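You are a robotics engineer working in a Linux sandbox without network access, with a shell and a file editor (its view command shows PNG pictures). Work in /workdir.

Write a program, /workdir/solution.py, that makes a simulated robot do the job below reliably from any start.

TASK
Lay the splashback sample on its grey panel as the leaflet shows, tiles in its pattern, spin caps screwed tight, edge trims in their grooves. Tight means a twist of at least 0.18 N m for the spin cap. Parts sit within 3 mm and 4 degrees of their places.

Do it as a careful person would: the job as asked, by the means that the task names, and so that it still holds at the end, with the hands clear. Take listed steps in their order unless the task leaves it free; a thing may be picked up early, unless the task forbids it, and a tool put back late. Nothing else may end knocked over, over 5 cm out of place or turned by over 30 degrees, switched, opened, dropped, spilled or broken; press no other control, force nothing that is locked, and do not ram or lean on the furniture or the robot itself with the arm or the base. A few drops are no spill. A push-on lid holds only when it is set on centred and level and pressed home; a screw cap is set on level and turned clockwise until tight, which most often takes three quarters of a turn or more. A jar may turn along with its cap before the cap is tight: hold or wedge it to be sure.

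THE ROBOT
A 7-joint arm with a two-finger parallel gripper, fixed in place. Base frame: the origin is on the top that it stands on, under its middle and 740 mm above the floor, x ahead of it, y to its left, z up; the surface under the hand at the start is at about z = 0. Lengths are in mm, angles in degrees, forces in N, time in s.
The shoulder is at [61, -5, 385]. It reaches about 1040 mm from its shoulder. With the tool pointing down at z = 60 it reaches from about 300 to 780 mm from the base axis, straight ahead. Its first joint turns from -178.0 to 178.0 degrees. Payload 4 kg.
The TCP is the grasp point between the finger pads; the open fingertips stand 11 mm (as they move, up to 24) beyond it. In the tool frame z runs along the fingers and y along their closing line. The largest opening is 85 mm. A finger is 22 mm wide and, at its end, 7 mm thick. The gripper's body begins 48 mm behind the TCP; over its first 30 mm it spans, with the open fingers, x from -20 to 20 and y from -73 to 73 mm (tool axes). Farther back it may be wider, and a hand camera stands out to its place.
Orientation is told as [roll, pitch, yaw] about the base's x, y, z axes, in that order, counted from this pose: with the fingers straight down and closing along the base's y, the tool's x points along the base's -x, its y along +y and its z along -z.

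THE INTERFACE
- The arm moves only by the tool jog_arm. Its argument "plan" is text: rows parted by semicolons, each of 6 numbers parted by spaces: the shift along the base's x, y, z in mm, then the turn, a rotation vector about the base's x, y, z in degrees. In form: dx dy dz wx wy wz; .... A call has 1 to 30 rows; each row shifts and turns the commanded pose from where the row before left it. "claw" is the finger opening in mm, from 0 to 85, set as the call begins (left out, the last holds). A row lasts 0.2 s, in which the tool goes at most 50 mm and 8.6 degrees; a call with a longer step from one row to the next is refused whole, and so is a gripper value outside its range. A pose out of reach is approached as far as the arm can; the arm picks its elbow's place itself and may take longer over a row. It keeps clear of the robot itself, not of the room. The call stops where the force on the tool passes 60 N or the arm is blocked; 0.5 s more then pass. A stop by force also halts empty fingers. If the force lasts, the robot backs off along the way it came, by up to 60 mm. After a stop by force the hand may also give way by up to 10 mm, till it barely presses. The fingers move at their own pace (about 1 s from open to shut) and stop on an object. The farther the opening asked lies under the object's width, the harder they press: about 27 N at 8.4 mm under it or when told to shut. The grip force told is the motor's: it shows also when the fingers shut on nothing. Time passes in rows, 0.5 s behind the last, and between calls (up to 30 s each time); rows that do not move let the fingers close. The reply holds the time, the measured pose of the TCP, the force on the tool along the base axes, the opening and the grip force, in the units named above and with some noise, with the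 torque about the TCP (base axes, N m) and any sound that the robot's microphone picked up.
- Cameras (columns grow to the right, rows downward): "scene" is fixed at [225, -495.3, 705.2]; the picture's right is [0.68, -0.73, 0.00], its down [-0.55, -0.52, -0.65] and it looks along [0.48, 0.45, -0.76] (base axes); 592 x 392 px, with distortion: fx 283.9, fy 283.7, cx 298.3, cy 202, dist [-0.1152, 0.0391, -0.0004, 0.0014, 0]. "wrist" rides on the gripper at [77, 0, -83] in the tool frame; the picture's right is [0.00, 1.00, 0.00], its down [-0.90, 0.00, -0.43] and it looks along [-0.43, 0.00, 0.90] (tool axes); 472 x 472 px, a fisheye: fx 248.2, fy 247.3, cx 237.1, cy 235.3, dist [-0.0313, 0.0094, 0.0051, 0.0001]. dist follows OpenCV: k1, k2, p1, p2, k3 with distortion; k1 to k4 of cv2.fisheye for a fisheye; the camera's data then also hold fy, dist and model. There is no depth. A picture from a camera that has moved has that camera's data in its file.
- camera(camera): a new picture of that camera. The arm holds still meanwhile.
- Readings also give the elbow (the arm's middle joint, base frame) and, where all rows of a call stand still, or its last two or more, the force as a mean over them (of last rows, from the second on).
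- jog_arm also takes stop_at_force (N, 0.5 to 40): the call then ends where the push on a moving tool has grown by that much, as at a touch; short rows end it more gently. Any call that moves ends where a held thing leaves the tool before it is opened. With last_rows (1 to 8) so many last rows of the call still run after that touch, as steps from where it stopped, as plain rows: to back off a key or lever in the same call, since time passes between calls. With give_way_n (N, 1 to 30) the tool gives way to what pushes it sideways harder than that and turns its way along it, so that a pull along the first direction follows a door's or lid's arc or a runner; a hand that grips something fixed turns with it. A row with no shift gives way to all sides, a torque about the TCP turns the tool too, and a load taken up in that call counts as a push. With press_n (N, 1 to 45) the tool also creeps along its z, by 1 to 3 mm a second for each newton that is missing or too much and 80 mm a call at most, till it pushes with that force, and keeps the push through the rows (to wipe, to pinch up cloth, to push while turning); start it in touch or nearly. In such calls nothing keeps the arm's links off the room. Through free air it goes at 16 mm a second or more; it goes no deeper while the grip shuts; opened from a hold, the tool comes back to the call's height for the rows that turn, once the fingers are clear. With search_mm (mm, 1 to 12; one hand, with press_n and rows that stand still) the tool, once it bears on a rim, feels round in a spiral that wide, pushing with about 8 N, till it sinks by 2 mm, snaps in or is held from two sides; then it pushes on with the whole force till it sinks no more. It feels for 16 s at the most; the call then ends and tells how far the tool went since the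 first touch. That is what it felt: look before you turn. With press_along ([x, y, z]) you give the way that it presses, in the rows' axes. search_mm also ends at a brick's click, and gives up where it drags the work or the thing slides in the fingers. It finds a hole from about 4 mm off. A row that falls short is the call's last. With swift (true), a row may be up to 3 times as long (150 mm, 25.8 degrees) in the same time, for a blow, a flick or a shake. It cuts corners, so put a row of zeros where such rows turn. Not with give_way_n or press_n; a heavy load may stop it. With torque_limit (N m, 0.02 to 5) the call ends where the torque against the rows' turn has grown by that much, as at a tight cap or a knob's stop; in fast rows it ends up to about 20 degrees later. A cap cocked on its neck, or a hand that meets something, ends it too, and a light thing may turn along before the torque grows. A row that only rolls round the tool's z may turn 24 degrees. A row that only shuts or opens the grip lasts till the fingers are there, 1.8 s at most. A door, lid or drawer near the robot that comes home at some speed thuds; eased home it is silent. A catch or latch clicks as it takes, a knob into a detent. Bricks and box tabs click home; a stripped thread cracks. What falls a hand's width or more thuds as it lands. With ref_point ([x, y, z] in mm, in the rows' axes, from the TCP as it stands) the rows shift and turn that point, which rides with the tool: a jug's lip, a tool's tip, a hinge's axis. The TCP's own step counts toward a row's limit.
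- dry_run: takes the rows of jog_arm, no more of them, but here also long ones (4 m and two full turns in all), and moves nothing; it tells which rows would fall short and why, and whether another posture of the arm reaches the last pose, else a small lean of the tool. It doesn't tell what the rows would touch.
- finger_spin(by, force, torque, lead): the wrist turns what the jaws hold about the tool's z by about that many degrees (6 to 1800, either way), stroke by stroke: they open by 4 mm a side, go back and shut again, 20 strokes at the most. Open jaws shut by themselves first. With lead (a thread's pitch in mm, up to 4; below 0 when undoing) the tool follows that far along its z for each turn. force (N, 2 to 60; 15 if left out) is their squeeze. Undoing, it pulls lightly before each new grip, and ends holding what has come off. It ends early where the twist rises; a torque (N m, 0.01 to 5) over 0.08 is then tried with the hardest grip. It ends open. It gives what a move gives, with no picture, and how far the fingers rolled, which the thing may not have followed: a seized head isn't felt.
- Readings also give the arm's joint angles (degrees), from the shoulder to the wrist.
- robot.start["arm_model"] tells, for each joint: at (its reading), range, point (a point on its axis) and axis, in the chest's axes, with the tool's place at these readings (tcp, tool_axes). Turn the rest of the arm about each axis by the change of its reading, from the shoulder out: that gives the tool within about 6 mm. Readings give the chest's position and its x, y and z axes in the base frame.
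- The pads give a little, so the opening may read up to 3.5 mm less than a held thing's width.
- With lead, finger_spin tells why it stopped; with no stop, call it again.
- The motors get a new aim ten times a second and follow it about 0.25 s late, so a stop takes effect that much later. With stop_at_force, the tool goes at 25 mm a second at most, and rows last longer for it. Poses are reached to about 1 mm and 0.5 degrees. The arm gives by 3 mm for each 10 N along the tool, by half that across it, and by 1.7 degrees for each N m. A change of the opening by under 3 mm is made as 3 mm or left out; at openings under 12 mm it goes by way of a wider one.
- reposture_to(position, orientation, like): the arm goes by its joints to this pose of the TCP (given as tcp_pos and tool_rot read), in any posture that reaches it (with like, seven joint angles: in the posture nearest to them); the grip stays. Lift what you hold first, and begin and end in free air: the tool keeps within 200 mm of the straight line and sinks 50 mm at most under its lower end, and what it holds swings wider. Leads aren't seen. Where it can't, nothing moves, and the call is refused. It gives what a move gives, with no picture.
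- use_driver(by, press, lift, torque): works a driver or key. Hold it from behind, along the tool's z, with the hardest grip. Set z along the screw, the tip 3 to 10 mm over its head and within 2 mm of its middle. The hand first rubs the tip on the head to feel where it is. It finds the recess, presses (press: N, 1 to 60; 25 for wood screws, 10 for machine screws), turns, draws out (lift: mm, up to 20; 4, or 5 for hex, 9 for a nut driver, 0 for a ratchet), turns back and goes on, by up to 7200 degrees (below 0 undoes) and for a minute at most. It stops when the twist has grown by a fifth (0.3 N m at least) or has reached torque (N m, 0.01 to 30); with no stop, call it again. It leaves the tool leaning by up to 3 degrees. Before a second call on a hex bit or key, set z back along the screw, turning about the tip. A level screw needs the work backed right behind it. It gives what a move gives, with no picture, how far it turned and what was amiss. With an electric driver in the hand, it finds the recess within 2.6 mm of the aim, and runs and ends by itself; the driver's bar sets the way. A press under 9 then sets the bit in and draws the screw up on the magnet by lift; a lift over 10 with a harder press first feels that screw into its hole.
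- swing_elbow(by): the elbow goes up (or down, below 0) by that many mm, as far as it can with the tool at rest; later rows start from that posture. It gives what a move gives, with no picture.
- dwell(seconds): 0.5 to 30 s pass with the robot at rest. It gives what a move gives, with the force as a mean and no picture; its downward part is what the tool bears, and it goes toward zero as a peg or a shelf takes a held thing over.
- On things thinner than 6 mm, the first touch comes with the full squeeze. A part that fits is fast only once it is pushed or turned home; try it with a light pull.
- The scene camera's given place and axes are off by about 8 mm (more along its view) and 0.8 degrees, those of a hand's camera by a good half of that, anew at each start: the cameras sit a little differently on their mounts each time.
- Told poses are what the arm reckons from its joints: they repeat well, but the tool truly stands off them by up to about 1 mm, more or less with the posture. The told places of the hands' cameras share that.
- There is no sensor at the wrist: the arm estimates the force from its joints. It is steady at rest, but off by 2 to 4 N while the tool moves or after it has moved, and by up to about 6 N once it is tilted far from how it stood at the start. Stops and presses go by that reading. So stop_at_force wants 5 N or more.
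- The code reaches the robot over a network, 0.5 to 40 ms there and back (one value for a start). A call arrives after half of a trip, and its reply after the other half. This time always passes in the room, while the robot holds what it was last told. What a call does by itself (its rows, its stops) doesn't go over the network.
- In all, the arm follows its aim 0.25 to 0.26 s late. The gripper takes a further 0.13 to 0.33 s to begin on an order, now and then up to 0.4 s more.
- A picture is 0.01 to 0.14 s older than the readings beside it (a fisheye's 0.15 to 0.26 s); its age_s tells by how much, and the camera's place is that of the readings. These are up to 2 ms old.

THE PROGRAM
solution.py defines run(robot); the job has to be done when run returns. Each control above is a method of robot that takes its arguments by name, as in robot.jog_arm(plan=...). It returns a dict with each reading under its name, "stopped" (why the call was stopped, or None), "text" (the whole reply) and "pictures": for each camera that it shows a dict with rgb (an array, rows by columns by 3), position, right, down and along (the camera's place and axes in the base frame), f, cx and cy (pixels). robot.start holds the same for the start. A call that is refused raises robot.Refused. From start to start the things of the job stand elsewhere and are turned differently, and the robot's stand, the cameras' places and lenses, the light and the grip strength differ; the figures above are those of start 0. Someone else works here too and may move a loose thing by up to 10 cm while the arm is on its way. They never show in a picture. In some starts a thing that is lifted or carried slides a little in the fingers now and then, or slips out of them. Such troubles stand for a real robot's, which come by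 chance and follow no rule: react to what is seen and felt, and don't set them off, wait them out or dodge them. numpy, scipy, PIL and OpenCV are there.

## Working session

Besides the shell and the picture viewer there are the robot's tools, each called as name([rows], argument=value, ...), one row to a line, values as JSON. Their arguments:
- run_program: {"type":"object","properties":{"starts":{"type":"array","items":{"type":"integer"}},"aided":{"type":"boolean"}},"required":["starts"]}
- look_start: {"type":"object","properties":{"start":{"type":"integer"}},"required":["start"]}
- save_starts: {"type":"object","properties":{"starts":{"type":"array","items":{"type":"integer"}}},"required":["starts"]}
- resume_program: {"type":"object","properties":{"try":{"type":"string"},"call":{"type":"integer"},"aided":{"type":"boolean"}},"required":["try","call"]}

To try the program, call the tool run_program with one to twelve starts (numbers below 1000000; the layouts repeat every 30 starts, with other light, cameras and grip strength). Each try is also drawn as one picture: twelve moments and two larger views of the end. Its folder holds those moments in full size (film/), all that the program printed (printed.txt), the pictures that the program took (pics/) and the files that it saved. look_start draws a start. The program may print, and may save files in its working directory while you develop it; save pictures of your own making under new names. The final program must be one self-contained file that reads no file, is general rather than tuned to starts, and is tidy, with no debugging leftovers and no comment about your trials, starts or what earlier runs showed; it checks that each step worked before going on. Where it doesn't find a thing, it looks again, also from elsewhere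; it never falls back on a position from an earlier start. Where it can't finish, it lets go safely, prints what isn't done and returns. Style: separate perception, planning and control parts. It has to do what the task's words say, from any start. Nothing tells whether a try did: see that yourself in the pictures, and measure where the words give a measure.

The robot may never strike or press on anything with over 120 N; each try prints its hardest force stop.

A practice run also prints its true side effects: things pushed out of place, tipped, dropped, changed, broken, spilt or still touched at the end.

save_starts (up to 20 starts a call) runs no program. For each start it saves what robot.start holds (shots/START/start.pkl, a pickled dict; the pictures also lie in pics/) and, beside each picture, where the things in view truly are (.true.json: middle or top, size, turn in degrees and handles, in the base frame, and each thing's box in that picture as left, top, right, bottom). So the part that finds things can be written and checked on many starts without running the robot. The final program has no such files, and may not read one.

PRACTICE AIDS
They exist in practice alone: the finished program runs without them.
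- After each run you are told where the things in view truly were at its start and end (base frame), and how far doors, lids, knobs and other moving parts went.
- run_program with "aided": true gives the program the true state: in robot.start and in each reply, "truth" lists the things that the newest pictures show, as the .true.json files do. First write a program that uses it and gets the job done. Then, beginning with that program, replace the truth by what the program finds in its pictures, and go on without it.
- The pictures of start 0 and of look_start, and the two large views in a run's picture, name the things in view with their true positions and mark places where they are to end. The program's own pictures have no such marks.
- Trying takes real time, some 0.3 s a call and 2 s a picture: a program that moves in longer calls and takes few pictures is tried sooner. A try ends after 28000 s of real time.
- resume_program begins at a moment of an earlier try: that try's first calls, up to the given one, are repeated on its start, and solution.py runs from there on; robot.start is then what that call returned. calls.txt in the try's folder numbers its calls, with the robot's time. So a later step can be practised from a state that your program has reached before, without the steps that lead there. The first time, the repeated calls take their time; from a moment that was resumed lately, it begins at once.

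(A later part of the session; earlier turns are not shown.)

```bash
cd /workdir; cat tp2.out | cut -c1-200 | tail -60; pgrep -af python | head; wc -l src/*.py; cat mk.sh; cat e5.py
```

```text
121 near right tile  c 14.7 w 50 tilt 0>4 lean 32 32 72 60 5.1s
   strokes (8, array([ -9.,  43., -46., 138.,  66.,  37., -34.])) 90 0.7s
   strokes (8, array([ 50.,  33.,  -0., 136.,  11.,  18.,  14.])) 60 0.7s
   strokes (16, array([  49.,   36.,   26.,  140.,  -24.,   24., -137.])) 60 0.7s
121 long trim PARK long trim [430. 400. 159.] c 27.6 w 25.0 tilt 90>90 lean 20 70 29 41 2.0s
121 right trim PARK short trim [ 301. -174.   87.] c 25.6 w 25.0 tilt 90>90 lean 44 46 47 41 1.9s
129 near right post PARK post [ 429. -217.    0.] c 9.3 w 14 tilt 16>0 lean 43 58 36 30 1.0s
129 near left tile  c 12.0 w 50 tilt 0>0 lean 10 10 72 60 5.4s
129 long trim SHOVE long trim [-22. -33.   0.] [901. -54.  29.] 33 0.7s
129 long trim SHOVE long trim [-22. -33.   0.] [886. -80.  27.] 30 0.7s
129 long trim SHOVE long trim [-22. -33.   0.] [ 867. -116.   30.] 21 0.8s
129 long trim SHOVE long trim [-21.  14.   0.] [ 781. -294.   28.] 15 0.5s
129 long trim PARK long trim [ 425. -265.  150.] c 25.3 w 12 tilt 180>90 lean 32 58 34 28 1.5s
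132 far left post PARK post [115. 472.   0.] c 8.6 w 14 tilt 63>0 lean 33 30 36 30 1.8s
132 near right tile  c 12.6 w 50 tilt 0>12 lean 0 12 72 60 5.7s
   strokes (16, array([ 38.,  37.,  25., 137., -11.,  22.,  53.])) 120 0.6s
132 right trim PARK short trim [ 399. -205.   87.] c 27.2 w 25.0 tilt 90>90 lean 32 58 32 41 1.6s
140 near right post PARK post [ 478. -129.   23.] c 9.8 w 26 tilt 99>99 lean 35 35 48 42 0.6s
140 near right post PARK post [ 473. -108.    9.] c 10.1 w 14 tilt 99>0 lean 53 46 36 30 1.6s
140 long trim PARK long trim [320. 479. 159.] c 26.5 w 25.0 tilt 90>90 lean 32 58 37 41 2.0s
140 right trim PARK short trim [414. 467.  87.] c 27.4 w 25.0 tilt 90>90 lean 20 70 47 41 1.6s
141 near left post PARK post [115. 486.  14.] c 10.1 w 26 tilt 99>99 lean 11 11 48 42 2.1s
141 near left post PARK post [127. 468.   0.] c 9.3 w 14 tilt 99>0 lean 53 46 36 30 3.0s
141 near right post PARK post [115. 485.  14.] c 7.2 w 26 tilt 99>99 lean 1 1 48 42 3.1s
141 near right post PARK post [127. 468.   0.] c 10.5 w 14 tilt 99>0 lean 53 46 36 30 1.5s
141 far centre tile PARK green [127. 468.   0.] c 12.8 w 50 tilt 9>0 lean 28 32 72 66 1.8s
141 near left tile SHOVE green [ -0.  -0. -14.] [560. 598.  54.] 15 1.3s
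141 near left tile SHOVE green [ -0.  -0. -14.] [579. 588.  53.] 15 1.5s
141 near left tile SHOVE green [ -0.  -0. -14.] [582. 563.  53.] 15 1.6s
141 near left tile SHOVE green [ -0.  -0. -14.] [585. 538.  53.] 15 1.8s
141 near left tile SHOVE green [ -0.  -0. -14.] [588. 513.  53.] 15 2.2s
141 near left tile SHOVE green [ -0.  -0. -14.] [585. 538.  53.] 15 2.1s
141 near right cap PARK cap [302. 467.   9.] c 10.3 w 27.3 tilt 24>0 lean 26 45 49 43 3.2s
141 right trim SHOVE short trim [-2. 25.  0.] [ 437. -268.   42.] 47 2.4s
141 right trim PARK short trim [321. 478.  87.] c 26.6 w 25.0 tilt 90>90 lean 32 58 37 41 1.8s
144 near left tile  c 14.6 w 50 tilt 8>0 lean 24 32 72 60 3.9s
144 near left cap PARK cap [ 426. -219.    0.] c 9.6 w 27.3 tilt 90>0 lean 45 45 49 43 4.0s
144 near right cap PARK cap [ 426. -231.   13.] c 8.3 w 27.3 tilt 90>90 lean 30 30 49 43 0.7s
144 near right cap PARK cap [ 426. -219.    0.] c 8.2 w 27.3 tilt 90>0 lean 45 45 49 43 3.9s
144 right trim SHOVE short trim [58. 48.  0.] [ 669. -199.   36.] 0 4.9s
144 right trim PARK short trim [ 615. -181.   87.] c 25.6 w 25.0 tilt 90>90 lean 32 58 47 41 1.7s
145 near right post PARK post [ 70. 346.  14.] c 8.1 w 14 tilt 99>99 lean 1 1 36 30 1.0s
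145 near right post PARK post [ 68. 619.   0.] c 13.7 w 14 tilt 99>0 lean 53 46 36 30 1.3s
145 near right cap SHOVE cap [-11. -39.   0.] [160. -21.  31.] 33 12.1s
145 near right cap SHOVE cap [ 10. -39.   0.] [137. -58.  36.] 52 13.4s
145 near right cap PARK short trim [ 384. -120.   15.] c 7.4 w 25.0 tilt 90>90 lean 20 20 47 41 1.7s
145 near right cap PARK cap [217. 443.   9.] c 9.8 w 27.3 tilt 24>0 lean 27 45 49 43 3.3s
   strokes (8, array([  6.,  43., -46., 139.,  69.,  38., -25.])) 90 0.6s
145 long trim PARK long trim [ 256. -143.  159.] c 25.1 w 25.0 tilt 90>90 lean 32 58 37 41 2.0s
145 right trim PARK short trim [379. 442.  87.] c 27.5 w 25.0 tilt 90>90 lean 20 70 47 41 1.4s
146 near right post PARK post [ 408. -237.    0.] c 10.4 w 14 tilt 99>0 lean 29 70 21 30 3.3s
146 near right tile SHOVE blue [ -0.  -0. -14.] [374. 399.  54.] 15 3.0s
146 near right cap PARK cap [ 408. -237.    0.] c 8.4 w 27.3 tilt 90>0 lean 45 45 49 43 3.4s
146 long trim PARK long trim [ 481. -320.  150.] c 25.6 w 25.0 tilt 90>90 lean 44 46 32 41 2.2s
147 long trim PARK long trim [ 487. -316.  150.] c 24.8 w 25.0 tilt 90>90 lean 20 70 29 41 2.3s
148 near left post PARK post [ 433. -186.   23.] c 4.9 w 14 tilt 99>99 lean 1 1 36 30 3.3s
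148 near left post PARK post [ 425. -205.    9.] c 9.2 w 14 tilt 99>0 lean 53 46 36 30 2.9s
148 near right post PARK post [ 390. -225.   23.] c 7.5 w 14 tilt 99>99 lean 1 1 36 30 3.1s
148 near right post PARK post [ 425. -205.    9.] c 10.3 w 14 tilt 99>0 lean 53 46 36 30 1.5s
148 near left tile PARK green [323. 394.   9.] c 11.5 w 50 tilt 10>0 lean 13 20 72 66 3.2s
    90 src/a_head.py
   279 src/b_shapes.py
   107 src/c_cam.py
    87 src/d_fit.py
   136 src/e_find.py
   426 src/f_room.py
    74 src/k_kin.py
    93 src/l_route.py
   172 src/m_grasp.py
   270 src/n_plan.py
   137 src/p_arm.py
   496 src/r_job.py
    64 src/x_exp.py
     9 src/z_run.py
  2440 total
#!/bin/bash
cd /workdir; cat src/[a-w]_*.py src/x_exp.py $1 > solution.py; python3 -c "import ast;ast.parse(open('solution.py').read())"
def run(robot): main(robot)
```

```bash
cd /workdir; cat src/f_room.py
```

```text
KIT = {"blue": (TILE, "blue", 3), "green": (TILE, "green", 3), "cream": (TILE, "cream", 3), "cap": (CAP, "red", 4),
       "long trim": (LONG_TRIM, "grey", 1), "short trim": (SHORT_TRIM, "grey", 2), "post": (POST, "grey", 4)}
ROBOT_STAND = [Box.span((-90, 123), (-131, 217), (69, 103)), Box.span((-85, 115), (-85, 85), (103, 330)),      # foot plate, first joint
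               Box.span((-101, -9), (124, 216), (103, 112)), Box.span((-90, -20), (137, 207), (112, 900)),     # mast
               *(Box(flat_pose(0, 0, 35, yaw), (111, 46, 35)) for yaw in (0, 45, 90, 135))]                    # round foot
LEAFLET_SHEET = Box.span((-218, 218), (0, 310), (-25, 1)).moved(SHEET)
FURNITURE = [LEAFLET_SHEET, Box.span((-218, 218), (60, 240), (0, 105)), Box.span((-260, 420), (215, 800), (0, 450))]
BEHIND_ROBOT = Box.span((-1500, 1500), (-1500, -680), (0, 1500))
BENCH = Box.span((-565, 620), (-600, 195), (-50, 80))      # these four in the leaflet's frame


def paint_of(kind, T):
    """The paint that a part at the pose T shows from above."""
    return "bare" if KIT[kind][0] is TILE and T[2, 2] < -0.35 else KIT[kind][1]


class Part:
    """A part of the kit and where it is. `slot` is the place in the sample that it fills, if it does."""

    def __init__(self, kind, T, score):
        self.kind, self.T, self.score, self.slot = kind, T, score, None
        self.tried = []         # the grasps that have been tried on it as it lies
        self.studied = False    # whether it has been looked at from all sides since it was last touched
        self.doubtful = bool(self.shape.ends)       # what looks like a trim from afar may be the other one, or none

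    @property
    def shape(self):
        return KIT[self.kind][0]

    @property
    def paint(self):
        return paint_of(self.kind, self.T)

    @property
    def middle(self):
        return apply(self.T, self.shape.middle)

    def boxes(self):
        return [box.moved(self.T) for box in self.shape.boxes]


class Room:
    """What is known of the things around the robot."""

    def __init__(self):
        self.panel = self.leaflet = None
        self.trays, self.parts = [], []
        self.phantoms = []              # what looked like a part, though the fingers or a closer look found nothing there
        self.dropped = []               # of each kind the part that has last been lost from sight, the latest first
        self.unexplored = 275.0         # below this height there may be things that are not known yet

    def move_panel(self, T):
        T = shifted(T, Z * (PANEL_TOP - T[2, 3]))
        for part in self.parts:
            if part.slot:
                part.T = T @ inverse(self.panel) @ part.T
        self.panel = T

    def sample(self):
        """The shape of the panel with the tiles that are laid on it."""
        shape, placed = Shape("sample", PANEL.boxes), [part for part in self.parts if part.slot]
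        shape.hiders = [box.moved(part.slot.local) for part in placed for box in part.shape.hiders or part.shape.boxes[:1]]
        shape.step, shape.edges, shape.rounded = 8.0, PANEL.edges, PANEL.rounded
        for x, y in (part.slot.local[:2, 3] for part in placed if part.shape is TILE):
            shape.rectangle((x - 49.55, x + 49.55), (y - 24.55, y + 24.55), TILE_HEIGHT, plain=True)
        return shape

    def furniture(self):
        return [] if self.leaflet is None else [box.moved(self.leaflet) for box in FURNITURE]

    def tall_things(self):
        return self.furniture() + [box for box in self.part_boxes() if box.high[2] > 120]

    def floors(self):
        things = self.trays + ([] if self.panel is None else [(PANEL, self.panel)])
        return [box.moved(T) for shape, T in things for box in shape.boxes]

    def part_boxes(self, but=None):
        """The boxes of all parts but one, or but those of a list."""
        return [box for part in self.parts if part not in (but if isinstance(but, list) else [but]) for box in part.boxes()]

    def loose(self, kind=None):
        return [part for part in self.parts if not part.slot and kind in (None, part.kind)]

    def heights(self, but):
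        """A function that gives, for points, the height of the highest thing at that place."""
        image = np.zeros((1000, 1000), np.float32)
        for box in sorted(ROBOT_STAND + self.furniture() + self.floors() + self.part_boxes(but), key=lambda box: box.high[2]):
            cv2.fillConvexPoly(image, cv2.convexHull(np.round(box.corners()[:, :2] / 2 + 500).astype(np.int32)), float(box.high[2]))
        return lambda points: sample(image, np.round(points[..., :2] / 2 + 500))

    def obstacles(self, but=None):
        unknown = [] if self.leaflet is None else [BEHIND_ROBOT.moved(self.leaflet)]
        if self.unexplored:
            unknown.append(Box.span((-2000, 2000), (-2000, 2000), (0, self.unexplored)))
        return ROBOT_STAND + self.furniture() + self.floors() + self.part_boxes(but) + unknown

    def levels(self, point, reach):
        """The heights of what a thing near the point may rest on."""
        tiles = [box for part in self.parts if part.shape is TILE and tilt_of(part.T) < 2 for box in part.boxes() if box.high[2] < point[2] + 2]
        boxes = [box for box in self.floors() + tiles if box.distance(np.r_[point[:2], box.T[2, 3]]) < reach]
        covered = any(box.grown((-reach, -reach, 1)).distance(np.r_[point[:2], box.high[2]]) < 0 for box in boxes)
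        sunk = np.linalg.norm(np.array(POCKETS + SHORT_GROOVES + [LONG_GROOVE]) - apply(inverse(self.panel), point)[:2], axis=1).min() < 8
        return sorted({round(box.high[2]) for box in boxes} | (set() if covered else {0}) | ({PANEL_TOP - POCKET_DEPTH} if sunk else set()))

    def on_panel(self, part):
        return np.all(np.abs(apply(inverse(self.panel) @ part.T, part.shape.points))[:, :2] < PANEL.boxes[0].half[:2], 1).any()

    def missing(self, kind):
        return KIT[kind][2] - sum(part.kind == kind for part in self.parts)

    def forget(self, part):
        self.parts = [other for other in self.parts if other is not part]
        self.dropped = [part] + [other for other in self.dropped if other.kind != part.kind]

    def add(self, part, views):
        """Take in a part. If the kit is complete already, it must be a known one that has been moved here from near by."""
        def distance(other):
            return np.linalg.norm(other.middle - part.middle)

        if any(other.kind == part.kind and other.boxes()[0].distance(part.middle) < 12 for other in self.phantoms):
            return False
        if self.missing(part.kind) <= 0:
            stale = [other for other in self.loose(part.kind) if distance(other) < 130 and not any(self.in_sight(other, view) for view in views)]
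            if part.score < 0.42 or not stale:
                return False
            self.parts.remove(min(stale, key=distance))
        if any(other.shape is part.shape is CAP and distance(other) < 110 and other.T[:3, 2] @ part.T[:3, 2] < -0.3 for other in self.dropped):
            part.T = part.T @ END_FOR_END       # a cap's ends look alike, so it is taken to point as it did
        self.parts.append(part)
        return True

    def in_sight(self, part, view):
        """Whether the picture shows most of the part, from near by and from above."""
        points, eye = part.shape.skin(part.T), view.pose[:3, 3]
        if part.shape.stands_tall(part.T):
            return np.mean(view.shows(apply(part.T, part.shape.points))) > 0.3 and np.linalg.norm(eye - part.middle) < 300
        hidden = np.any([box.hides(points, eye) for box in self.hiders(part.middle, part)], 0)
        return np.mean(view.shows(points) & ~hidden) > 0.5 and unit(eye - part.middle)[2] > 0.5

    def hiders(self, point, but=None, reach=60):
        near = [box for box in self.part_boxes(but) if box.distance(point) < reach]
        return near + ROBOT_STAND[:1] + self.furniture()[:1]


def attitudes(shape, heading):
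    """The ways in which a part may be turned: first the usual ones, then the rare ones."""
    def turned(headings, tips, rolls=(0,)):
        return [turn(Z, a) @ turn(X, b) @ turn(Z, c) for a in headings for b in tips for c in rolls]

    if shape is TILE:
        return turned(heading + np.arange(0, 180, 6), [0]), \
            turned(heading + np.arange(0, 180, 10), (-15, 15)) + turned(heading + np.arange(0, 180, 10), (-12, 12), [90])
    if shape is POST:
        return turned(range(0, 90, 10), [0]), \
            turned(range(0, 360, 12), (99, 85)) + turned(range(0, 360, 20), (25, 60), (0, 30, 60))
    if shape is CAP:
        return turned([0], [0]), turned(range(0, 180, 12), [90]) + turned(range(0, 360, 30), (25, 60))
    return turned(heading + np.arange(-3, 3.1, 1), (0, 90, -90)), turned(heading + np.arange(-6, 6.1, 1.5), (180, 45, -45, 135, -135))


def fallen(heading, face_down):
    """All the ways in which a tile may come to lie after a fall, as one list."""
    tips = [(0, 0)] + list(itertools.product(range(0, 360, 45), (10, 22, 35, 48, 62, 78)))
    return [[turn(Z, heading + yaw) @ turn(turn(Z, axis) @ X, tip) @ turn(X, 180 * face_down) for yaw in range(0, 180, 9) for axis, tip in tips]]


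def seen_through(shape, T, views, room):
    """The share of the panel's marks that show although a thing at the pose T would hide them."""
    found, count = 0.0, 10
    for view in views:
        relative = inverse(view.pose) @ room.panel
        marks = Matches(view, PANEL, relative, 1.5)
        hidden = shape.boxes[0].moved(T).grown(-1).hides(apply(room.panel, marks.points), view.pose[:3, 3])
        found, count = found + np.sum(marks.weight * hidden * (np.abs(marks.errors(relative)) < 0.8)), count + hidden.sum()
    return found / count


def judge(kind, T, views, room, but=None, free=ANY_WAY, reaches=(5, 3, 2, 1.5), stiffness=0.02):
    """Fit a part of that kind near the pose T; returns its pose and a score from its edges and its colour."""
    shape, paint = KIT[kind][0], paint_of(kind, T)
    point = apply(T, shape.middle)
    T, score = fit(shape, T, views, free, reaches, stiffness, room.hiders(point, but, 60 + np.ptp(shape.points[:, 0]) / 2))
    colour = np.mean(sorted(painted(shape, T, np.zeros((1, 3)), [view], paint)[0] for view in views)[-2:])
    panel = PANEL.boxes[0].moved(shifted(room.panel, -Z * POCKET_DEPTH * (paint == "grey")))
    sunk = -min(clearance(apply(T, np.r_[shape.points, [shape.middle]]), room.part_boxes(but) + room.furniture() + [panel]), 0)
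    if shape.ends:
        score *= np.clip(1.5 - 2.5 * seen_through(shape, T, views, room), 0, 1)
    if shape.ends and abs(T[2, 2]) > 0.9:       # on edge, it looks much the same either way up
        tongue_up = fit(shape.ridge, T if T[2, 2] > 0 else T @ UPSET, views, SLIDING, (2, 1.5), 20)[1] > 0.22
        score *= 1 if tongue_up == (T[2, 2] < 0) else 0.65
    glare = 0.3 * (shape is TILE and but is not None)      # a known tile may look white in places
    return T, score * np.clip(colour / 0.8 + glare, 0, 1) * np.clip(1.6 - sunk / 4, 0, 1)


def supported(shape, T, room, but):
    """Whether a thing at the pose T touches other things on all sides of its middle, without sinking into them."""
    points, middle = apply(T, shape.points), apply(T, shape.middle)
    gaps = np.min([points[:, 2]] + [box.distance(points) for box in room.floors() + room.hiders(middle, but, 160)], 0)
    around = (points[gaps < 2.5] - middle) @ np.array([turn(Z, a) @ X for a in range(0, 360, 30)]).T
    return gaps.min() > -2.5 and around.max(0, initial=-99).min() > -3


def settle(kind, T, score, views, room, but=None, others=()):
    """Parts mostly lie flat on a known level. That is tried near the pose T and near the others, and taken unless T is clearly better."""
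    shape, fits = KIT[kind][0], []
    for start in (start for start in (T, *others) if shape.slope(start) < (25 if shape.ends else 9)):
        middle = apply(start, shape.middle)
        for guess in (shape.resting(shape.resting_turn(start), *middle[:2], level) for level in room.levels(middle, 12)):
            if abs(apply(guess, shape.middle)[2] - middle[2]) < 8:
                flat, flat_score = judge(kind, guess, views, room, but, RISING, (4, 2, 1.5), np.array([0.02, 0.02, 6, 0.02]))
                rise = flat[2, 3] - guess[2, 3]
                fits.append((shifted(flat, -Z * rise), flat_score * np.clip(1.4 - abs(rise) / 4, 0, 1)))
    flat, flat_score = max(fits, key=lambda result: result[1], default=(T, 0))
    leans = shape.slope(T) > 9 or abs(T[2, 0]) > 0.02 if shape.ends else shape.slope(T) > 3
    if flat_score > (0.85 if leans and supported(shape, T, room, but) else 0.7) * score:
        T, score = flat, max(score, flat_score)
    if shape is CAP and 10 < tilt_of(T) < 170:      # it has no front: its y is taken to be level
        side = unit(np.cross(Z, T[:3, 2]))
        T = pose(T[:3, 3], np.c_[np.cross(side, T[:3, 2]), side, T[:3, 2]])
    return T, score


def identify(kind, paint, points, views, room, any_way):
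    """The best pose of a part of that kind that makes a patch of the paint, given as points, and its score."""
    shape = KIT[kind][0]
    middle, heading, (length, _) = main_axis(points)
    views, size = facing(views, middle, 3), np.ptp(shape.points[:, 0])
    along, across = (max(12, abs(size - length) / 2 + 8) if size > 50 else 12), (21 if shape is TILE else 12)
    levels = np.array(room.levels(middle + Z * 20 * any_way, size / 2 + 8), float)
    shifts = lattice(np.arange(-along, along + 1, 3), np.arange(-across, across + 1, 3 if shape is TILE else 2), levels) @ turn(Z, heading).T
    best = (None, 0.0)
    for turns in fallen(heading, paint == "bare") if any_way else attitudes(shape, heading):
        if views and best[1] < 0.5:
            guesses = search(shape, [shape.resting(R, *middle[:2], 0) for R in turns], shifts, views[:2], 16 if any_way else 5, paint)
            best = max([best] + [judge(kind, T, views, room) for T in guesses], key=lambda result: result[1])
    return settle(kind, *best, views, room) if best[1] else best


def patches(view, paint, room):
    """The patches of a paint that lie on the bench, each as points on the table's plane."""
    mask = view.paints[paint]
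    if paint == "grey":
        outline = view.project(PANEL.boxes[0].moved(room.panel).grown(2).outline(10))
        on_panel = cv2.fillConvexPoly(np.zeros(mask.shape, np.uint8), cv2.convexHull(np.round(outline).astype(np.int32)), 1)
        green = view.rgb[..., 1].astype(np.uint8)
        mask = mask * ((on_panel == 0) | (green > 1.13 * cv2.medianBlur(green, 61)))
    eye, found = view.pose[:3, 3], []
    for pixels in blobs(cv2.morphologyEx(mask, cv2.MORPH_OPEN, np.ones((4, 4), np.uint8)), 40):
        points = view.ground(pixels[::len(pixels) // 400 + 1], 0.0)
        hidden = np.any([box.grown(4).hides(points, eye) for box in ROBOT_STAND + room.furniture()], 0)
        keep = ~hidden & (BENCH.moved(room.leaflet).distance(points) < 0) & (unit(eye - points)[:, 2] > 0.55)
        if keep.mean() > 0.3:
            cut = sample(cv2.erode(view.clear, np.ones((7, 7)), borderValue=0), pixels).min() < 1 or not keep.all()
            found.append((cut, np.linalg.norm(points.mean(0) - eye), points[keep], len(pixels) / len(points), eye))
    return found


def discover(views, room, paint, kinds, any_way=False):
    """Add to the room those parts of the kinds that show the paint in the pictures and are not known yet.

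    With `any_way` a tile is sought that has fallen, and may lie on top of others.
    """
    failed = []
    for *_, points, pixels_each, eye in sorted((p for view in views for p in patches(view, paint, room)), key=lambda p: p[:2]):
        while not any_way or (room.missing(kinds[0]) > 0 and len(failed) < 4):
            known = [box for part in room.parts if not any_way or part.paint == paint for box in part.boxes()]
            near = [box.grown(4) for box in known if box.distance(points).min() < 70]
            points = points[~np.any([box.hides(points, eye) for box in near] + [np.zeros(len(points))], 0)]
            area = len(points) * pixels_each * (np.linalg.norm(points.mean(0) - eye) / 248) ** 2 if len(points) > 8 else 0
            if area < (1200 if KIT[kinds[0]][0] is TILE else 220):
                break
            floor = room.levels(points.mean(0), 1)[-1]
            raised = eye + (points - eye) * (1 - (floor + 16) / eye[2])
            middle, _, (length, _) = main_axis(raised)
            if sum(np.linalg.norm(middle - other) < 15 for other in failed) > 1:
                break
            fits = [(kind, *identify(kind, paint, raised, views, room, any_way)) for kind in kinds
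                    if paint != "grey" or (length > 70) != (kind == "post") or 55 < length < 110]
            kind, T, score = max(fits, key=lambda result: result[2], default=(None, None, 0))
            if score < SURE * (1.5 if any_way else 1) or not room.add(Part(kind, T, score), views):
                failed.append(middle)
                break


def paint_share(part, views, room):
    """The largest share of the part's place that shows its colour in a picture; 0 where that colour may be something else's."""
    if part.paint == "grey" and (room.on_panel(part) or part.shape.stands_tall(part.T)):
        return 0.0
    return max(painted(part.shape, part.T, np.zeros((1, 3)), [view], part.paint)[0] for view in views)


def on_level(shape, T, views, room):
    """The pose of a trim near T on the level that its ends show, for its long edges hardly tell. In doubt it has sunk into a groove."""
    def merit(guess):
        return np.mean([fit(shape.ends, guess, [view], SLIDING, (3, 2, 1.5), np.array([0.3, 0.3, 30]))[1] for view in views[1::2]]) - 0.008 * guess[2, 3]

    rises = np.array(room.levels(apply(T, shape.middle), 12)) - apply(T, shape.points)[:, 2].min()
    best = max((shifted(T, Z * rise) for rise in rises[np.abs(rises) < 8]), key=merit, default=T)
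    return fit(shape, best, views, SLIDING, (3, 2, 1.5))[0] if apart(best, T)[0] > 2 else T


def study(trim, views, room):
    """Work out anew how a trim lies, and which one it is, from pictures of its ends and sides in turn; returns False if it is not there."""
    heading, sections, results = yaw_of(trim.T), [], []
    across = lattice([0], np.arange(-18, 19, 1.5), np.arange(0, max(27, trim.middle[2] + 9), 3)) @ turn(Z, heading).T
    for roll in range(0, 360, 45):
        poses = [trim.shape.resting(turn(Z, heading + d) @ turn(X, roll), *trim.middle[:2], 0) for d in (-1.4, -0.7, 0, 0.7, 1.4)]
        sections.append(fit(trim.shape, search(trim.shape, poses, across, views, 1, "grey")[0], views)[0])
    open_to = [part for part in room.parts if part is trim or part.doubtful]
    for kind in ("long trim", "short trim") if trim.doubtful else [trim.kind]:
        if kind == trim.kind or room.missing(kind) + sum(part.kind == kind for part in open_to) > 0:
            shape, along = KIT[kind][0], np.arange(-115, 116) if trim.doubtful else np.arange(-40, 41)
            guesses = [search(shape.ends, [T], np.outer(along, T[:3, 0]), views, 1, "grey")[0] for T in sections]
            fits = sorted((judge(kind, T, views, room, open_to) for T in guesses), key=lambda result: -result[1])
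            T, score = settle(kind, *fits[0], views, room, open_to, [fits[0][0] @ UPSET] + [T for T, _ in fits[1:4]])
            results.append((score * (0.3 + max(painted(shape, T, np.zeros((1, 3)), views, "grey", 1.0)[0], 0)), score, kind, T))
    _, score, kind, T = max(results, key=lambda result: result[0])
    if score < SURE:
        return False
    trim.kind, trim.score, trim.doubtful = kind, score, False
    trim.T = on_level(trim.shape, T, views, room) if trim.shape.slope(T) < 1 else T
    for other in open_to:
        if other is not trim and clearance(apply(other.T, other.shape.points) + Z * 50, [trim.boxes()[0].moved(pose(Z * 50))]) < -2:
            room.forget(other)
    return True


def track_trim(trim, views, room):
    """A trim mirrors its surroundings, so from a few pictures only a level shift is believed; of one on end, only a shift across the view."""
    if trim.shape.stands_tall(trim.T):
        across = unit(np.cross(Z, trim.middle - views[0].pose[:3, 3]))
        T, score = fit(trim.shape, trim.T, views, np.r_[across, 0, 0, 0][None], stiffness=0.3)
    else:
        T, score = judge(trim.kind, trim.T, views, room, trim, SLIDING, stiffness=np.array([0.1, 0.1, 0.5]))
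    trim.T = T if score >= SURE and apart(T, trim.T)[0] < 5 else trim.T
    trim.studied &= score >= 0.8 * SURE
    return score >= 0.8 * SURE or paint_share(trim, views, room) > 0.5


def track(part, views, room, also=()):
    """Bring a part's pose up to date, looking near it and near the poses `also`; returns False if the pictures show that it is no longer there."""
    seen = [view for view in facing(views, part.middle, 4) if room.in_sight(part, view)][:3]
    if not seen:
        return True
    if part.shape.ends:
        return track_trim(part, seen, room)
    near = [part.T, *also] + search(part.shape, [part.T], lattice(np.arange(-7.5, 8, 1.5), np.arange(-7.5, 8, 1.5), [0]), seen, 1, part.paint)
    T, score = max((judge(part.kind, guess, seen, room, part) for guess in near), key=lambda result: result[1])
    if score < 0.5 and part.shape in (POST, CAP):       # it may have been tipped
        tipped = [part.T @ pose(R=turn(Z, heading) @ turn(X, tip) @ turn(Z, -heading)) for heading in range(0, 360, 45) for tip in (9, 18)]
        guesses = search(part.shape, tipped, lattice(range(-6, 7, 2), range(-6, 7, 2), (0, 2, 4, 6)), seen, 3)
        T, score = max([(T, score)] + [judge(part.kind, guess, seen, room, part) for guess in guesses], key=lambda result: result[1])
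    T, score = settle(part.kind, T, score, seen, room, part, near)
    if score >= SURE and (len(seen) > 1 or score > 1.5 * fit(part.shape, part.T, seen, SLIDING, (1.5,), 50)[1]):
        part.T, part.score = T, score
        return True
    return fit(part.shape, part.T, seen, SLIDING, (2, 1.5))[1] >= 0.8 * SURE or paint_share(part, seen, room) > 0.8


def review(views, room):
    """Bring the loose parts up to date with new pictures: forget those that are gone, add those that have come."""
    for part in room.loose():
        if not track(part, views, room):
            room.forget(part)
    for paint in ("blue", "green", "red", "cream", "grey"):
        discover(views, room, paint, [kind for kind in KIT if KIT[kind][1] == paint])
    for kind in [part.kind for part in room.dropped if part.shape is TILE]:
        discover(views, room, kind, [kind], True)
        discover(views, room, "bare", [kind], True)
    room.dropped = [part for part in room.dropped if room.missing(part.kind) > 0]


def relocate(shape, T, views, hiders=()):
    """The pose of a tray or the panel, and the score. If it is not clearly where it was, it is sought a hand's width around."""
    kept = fit(shape, T, views, SLIDING, (6, 3, 2), hiders=hiders)
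    if kept[1] > 0.48:
        return kept
    poses = [T @ flat_pose(0, 0, 0, yaw) for yaw in np.arange(-36, 37, 1.5)]
    guesses = search(shape, poses, lattice(range(-120, 121, 4), range(-120, 121, 4), [0]), views, 4, points=100)
    moved = best_fit(shape, guesses, views, free=SLIDING, reaches=(6, 3, 2), hiders=hiders)
    return moved if moved[1] > max(1.3 * kept[1], 0.4) else kept


def track_panel(views, room, hiders=()):
    """The panel's pose as the pictures show it, and the score."""
    hiders = list(hiders) + [box for part in room.loose() if room.on_panel(part) for box in part.boxes()]
    rough, score = relocate(room.sample(), room.panel, views, hiders)
    placed = [box.moved(rough @ inverse(room.panel)) for part in room.parts if part.slot for box in part.boxes()]
    return fit(PANEL, rough, views, RISING, (2, 1.5), np.array([0.5, 0.5, 3, 2]), hiders + placed)[0], score


def track_trays(views, room, point):
    """Bring the pose of the tray under the point up to date, if there is one."""
    for n, (shape, T) in enumerate(room.trays):
        if shape.boxes[0].moved(T).distance(point) < 30:
            hiders = ROBOT_STAND + room.furniture()
            T, score = relocate(shape, T, views, hiders)
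            room.trays[n] = (shape, T) if score > SURE else room.trays[n]


def in_hand(part, grasp, view):
    """The grasp as the picture shows it, and its score. Between the pads a part can only slide and swivel.

    One picture hardly tells how deep and how level a grey part sits; of these only a clear swivel is believed.
    """
    axes, believed, grey = np.kron(np.eye(2), view.tool[:3, :3].T), view.tool @ inverse(grasp), part.paint == "grey"
    kept = fit(part.shape, believed, [view], axes, (3, 2, 1.5), np.array([1.5, 3, 5 + 55 * grey, 8, 4 + 56 * grey, 6]))
    pads = view.tool @ pose(Z * 15)
    poses = [pads @ pose(R=turn(Y, a)) @ inverse(pads) @ believed for a in range(-42, 43, 3)]
    shifts = lattice(np.arange(-14, 15, 2), [0], np.arange(-4, 15, 2)) @ axes[:3, :3]
    guesses = [believed] + search(part.shape, poses, shifts, [view], 3, part.paint)
    slid = best_fit(part.shape, guesses, [view], free=axes, stiffness=np.array([0.05, 2, 0.05, 5, 0.1, 5]))
    clear = apart(slid[0], believed)[1] > 10 and slid[1] > max(1.3 * kept[1], 0.4) if grey else slid[1] > 1.15 * kept[1] + 0.03
    T, score = slid if clear else kept
    return inverse(T) @ view.tool, score


def on_tongue(part, grasp, view, panel):
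    """The grasp of a trim that stands with its tongue on the panel, whose pose is taken from the same picture."""
    held = view.tool @ inverse(grasp)
    level = part.shape.resting(turn(Z, yaw_of(held)), *apply(held, part.shape.middle)[:2], panel[2, 3])
    T, _ = fit(part.shape, level, [view], SLIDING, (3, 2, 1.5), np.array([0.5, 0.5, 3]))
    return inverse(shifted(T, Z * (PANEL_TOP - panel[2, 3]))) @ view.tool
```

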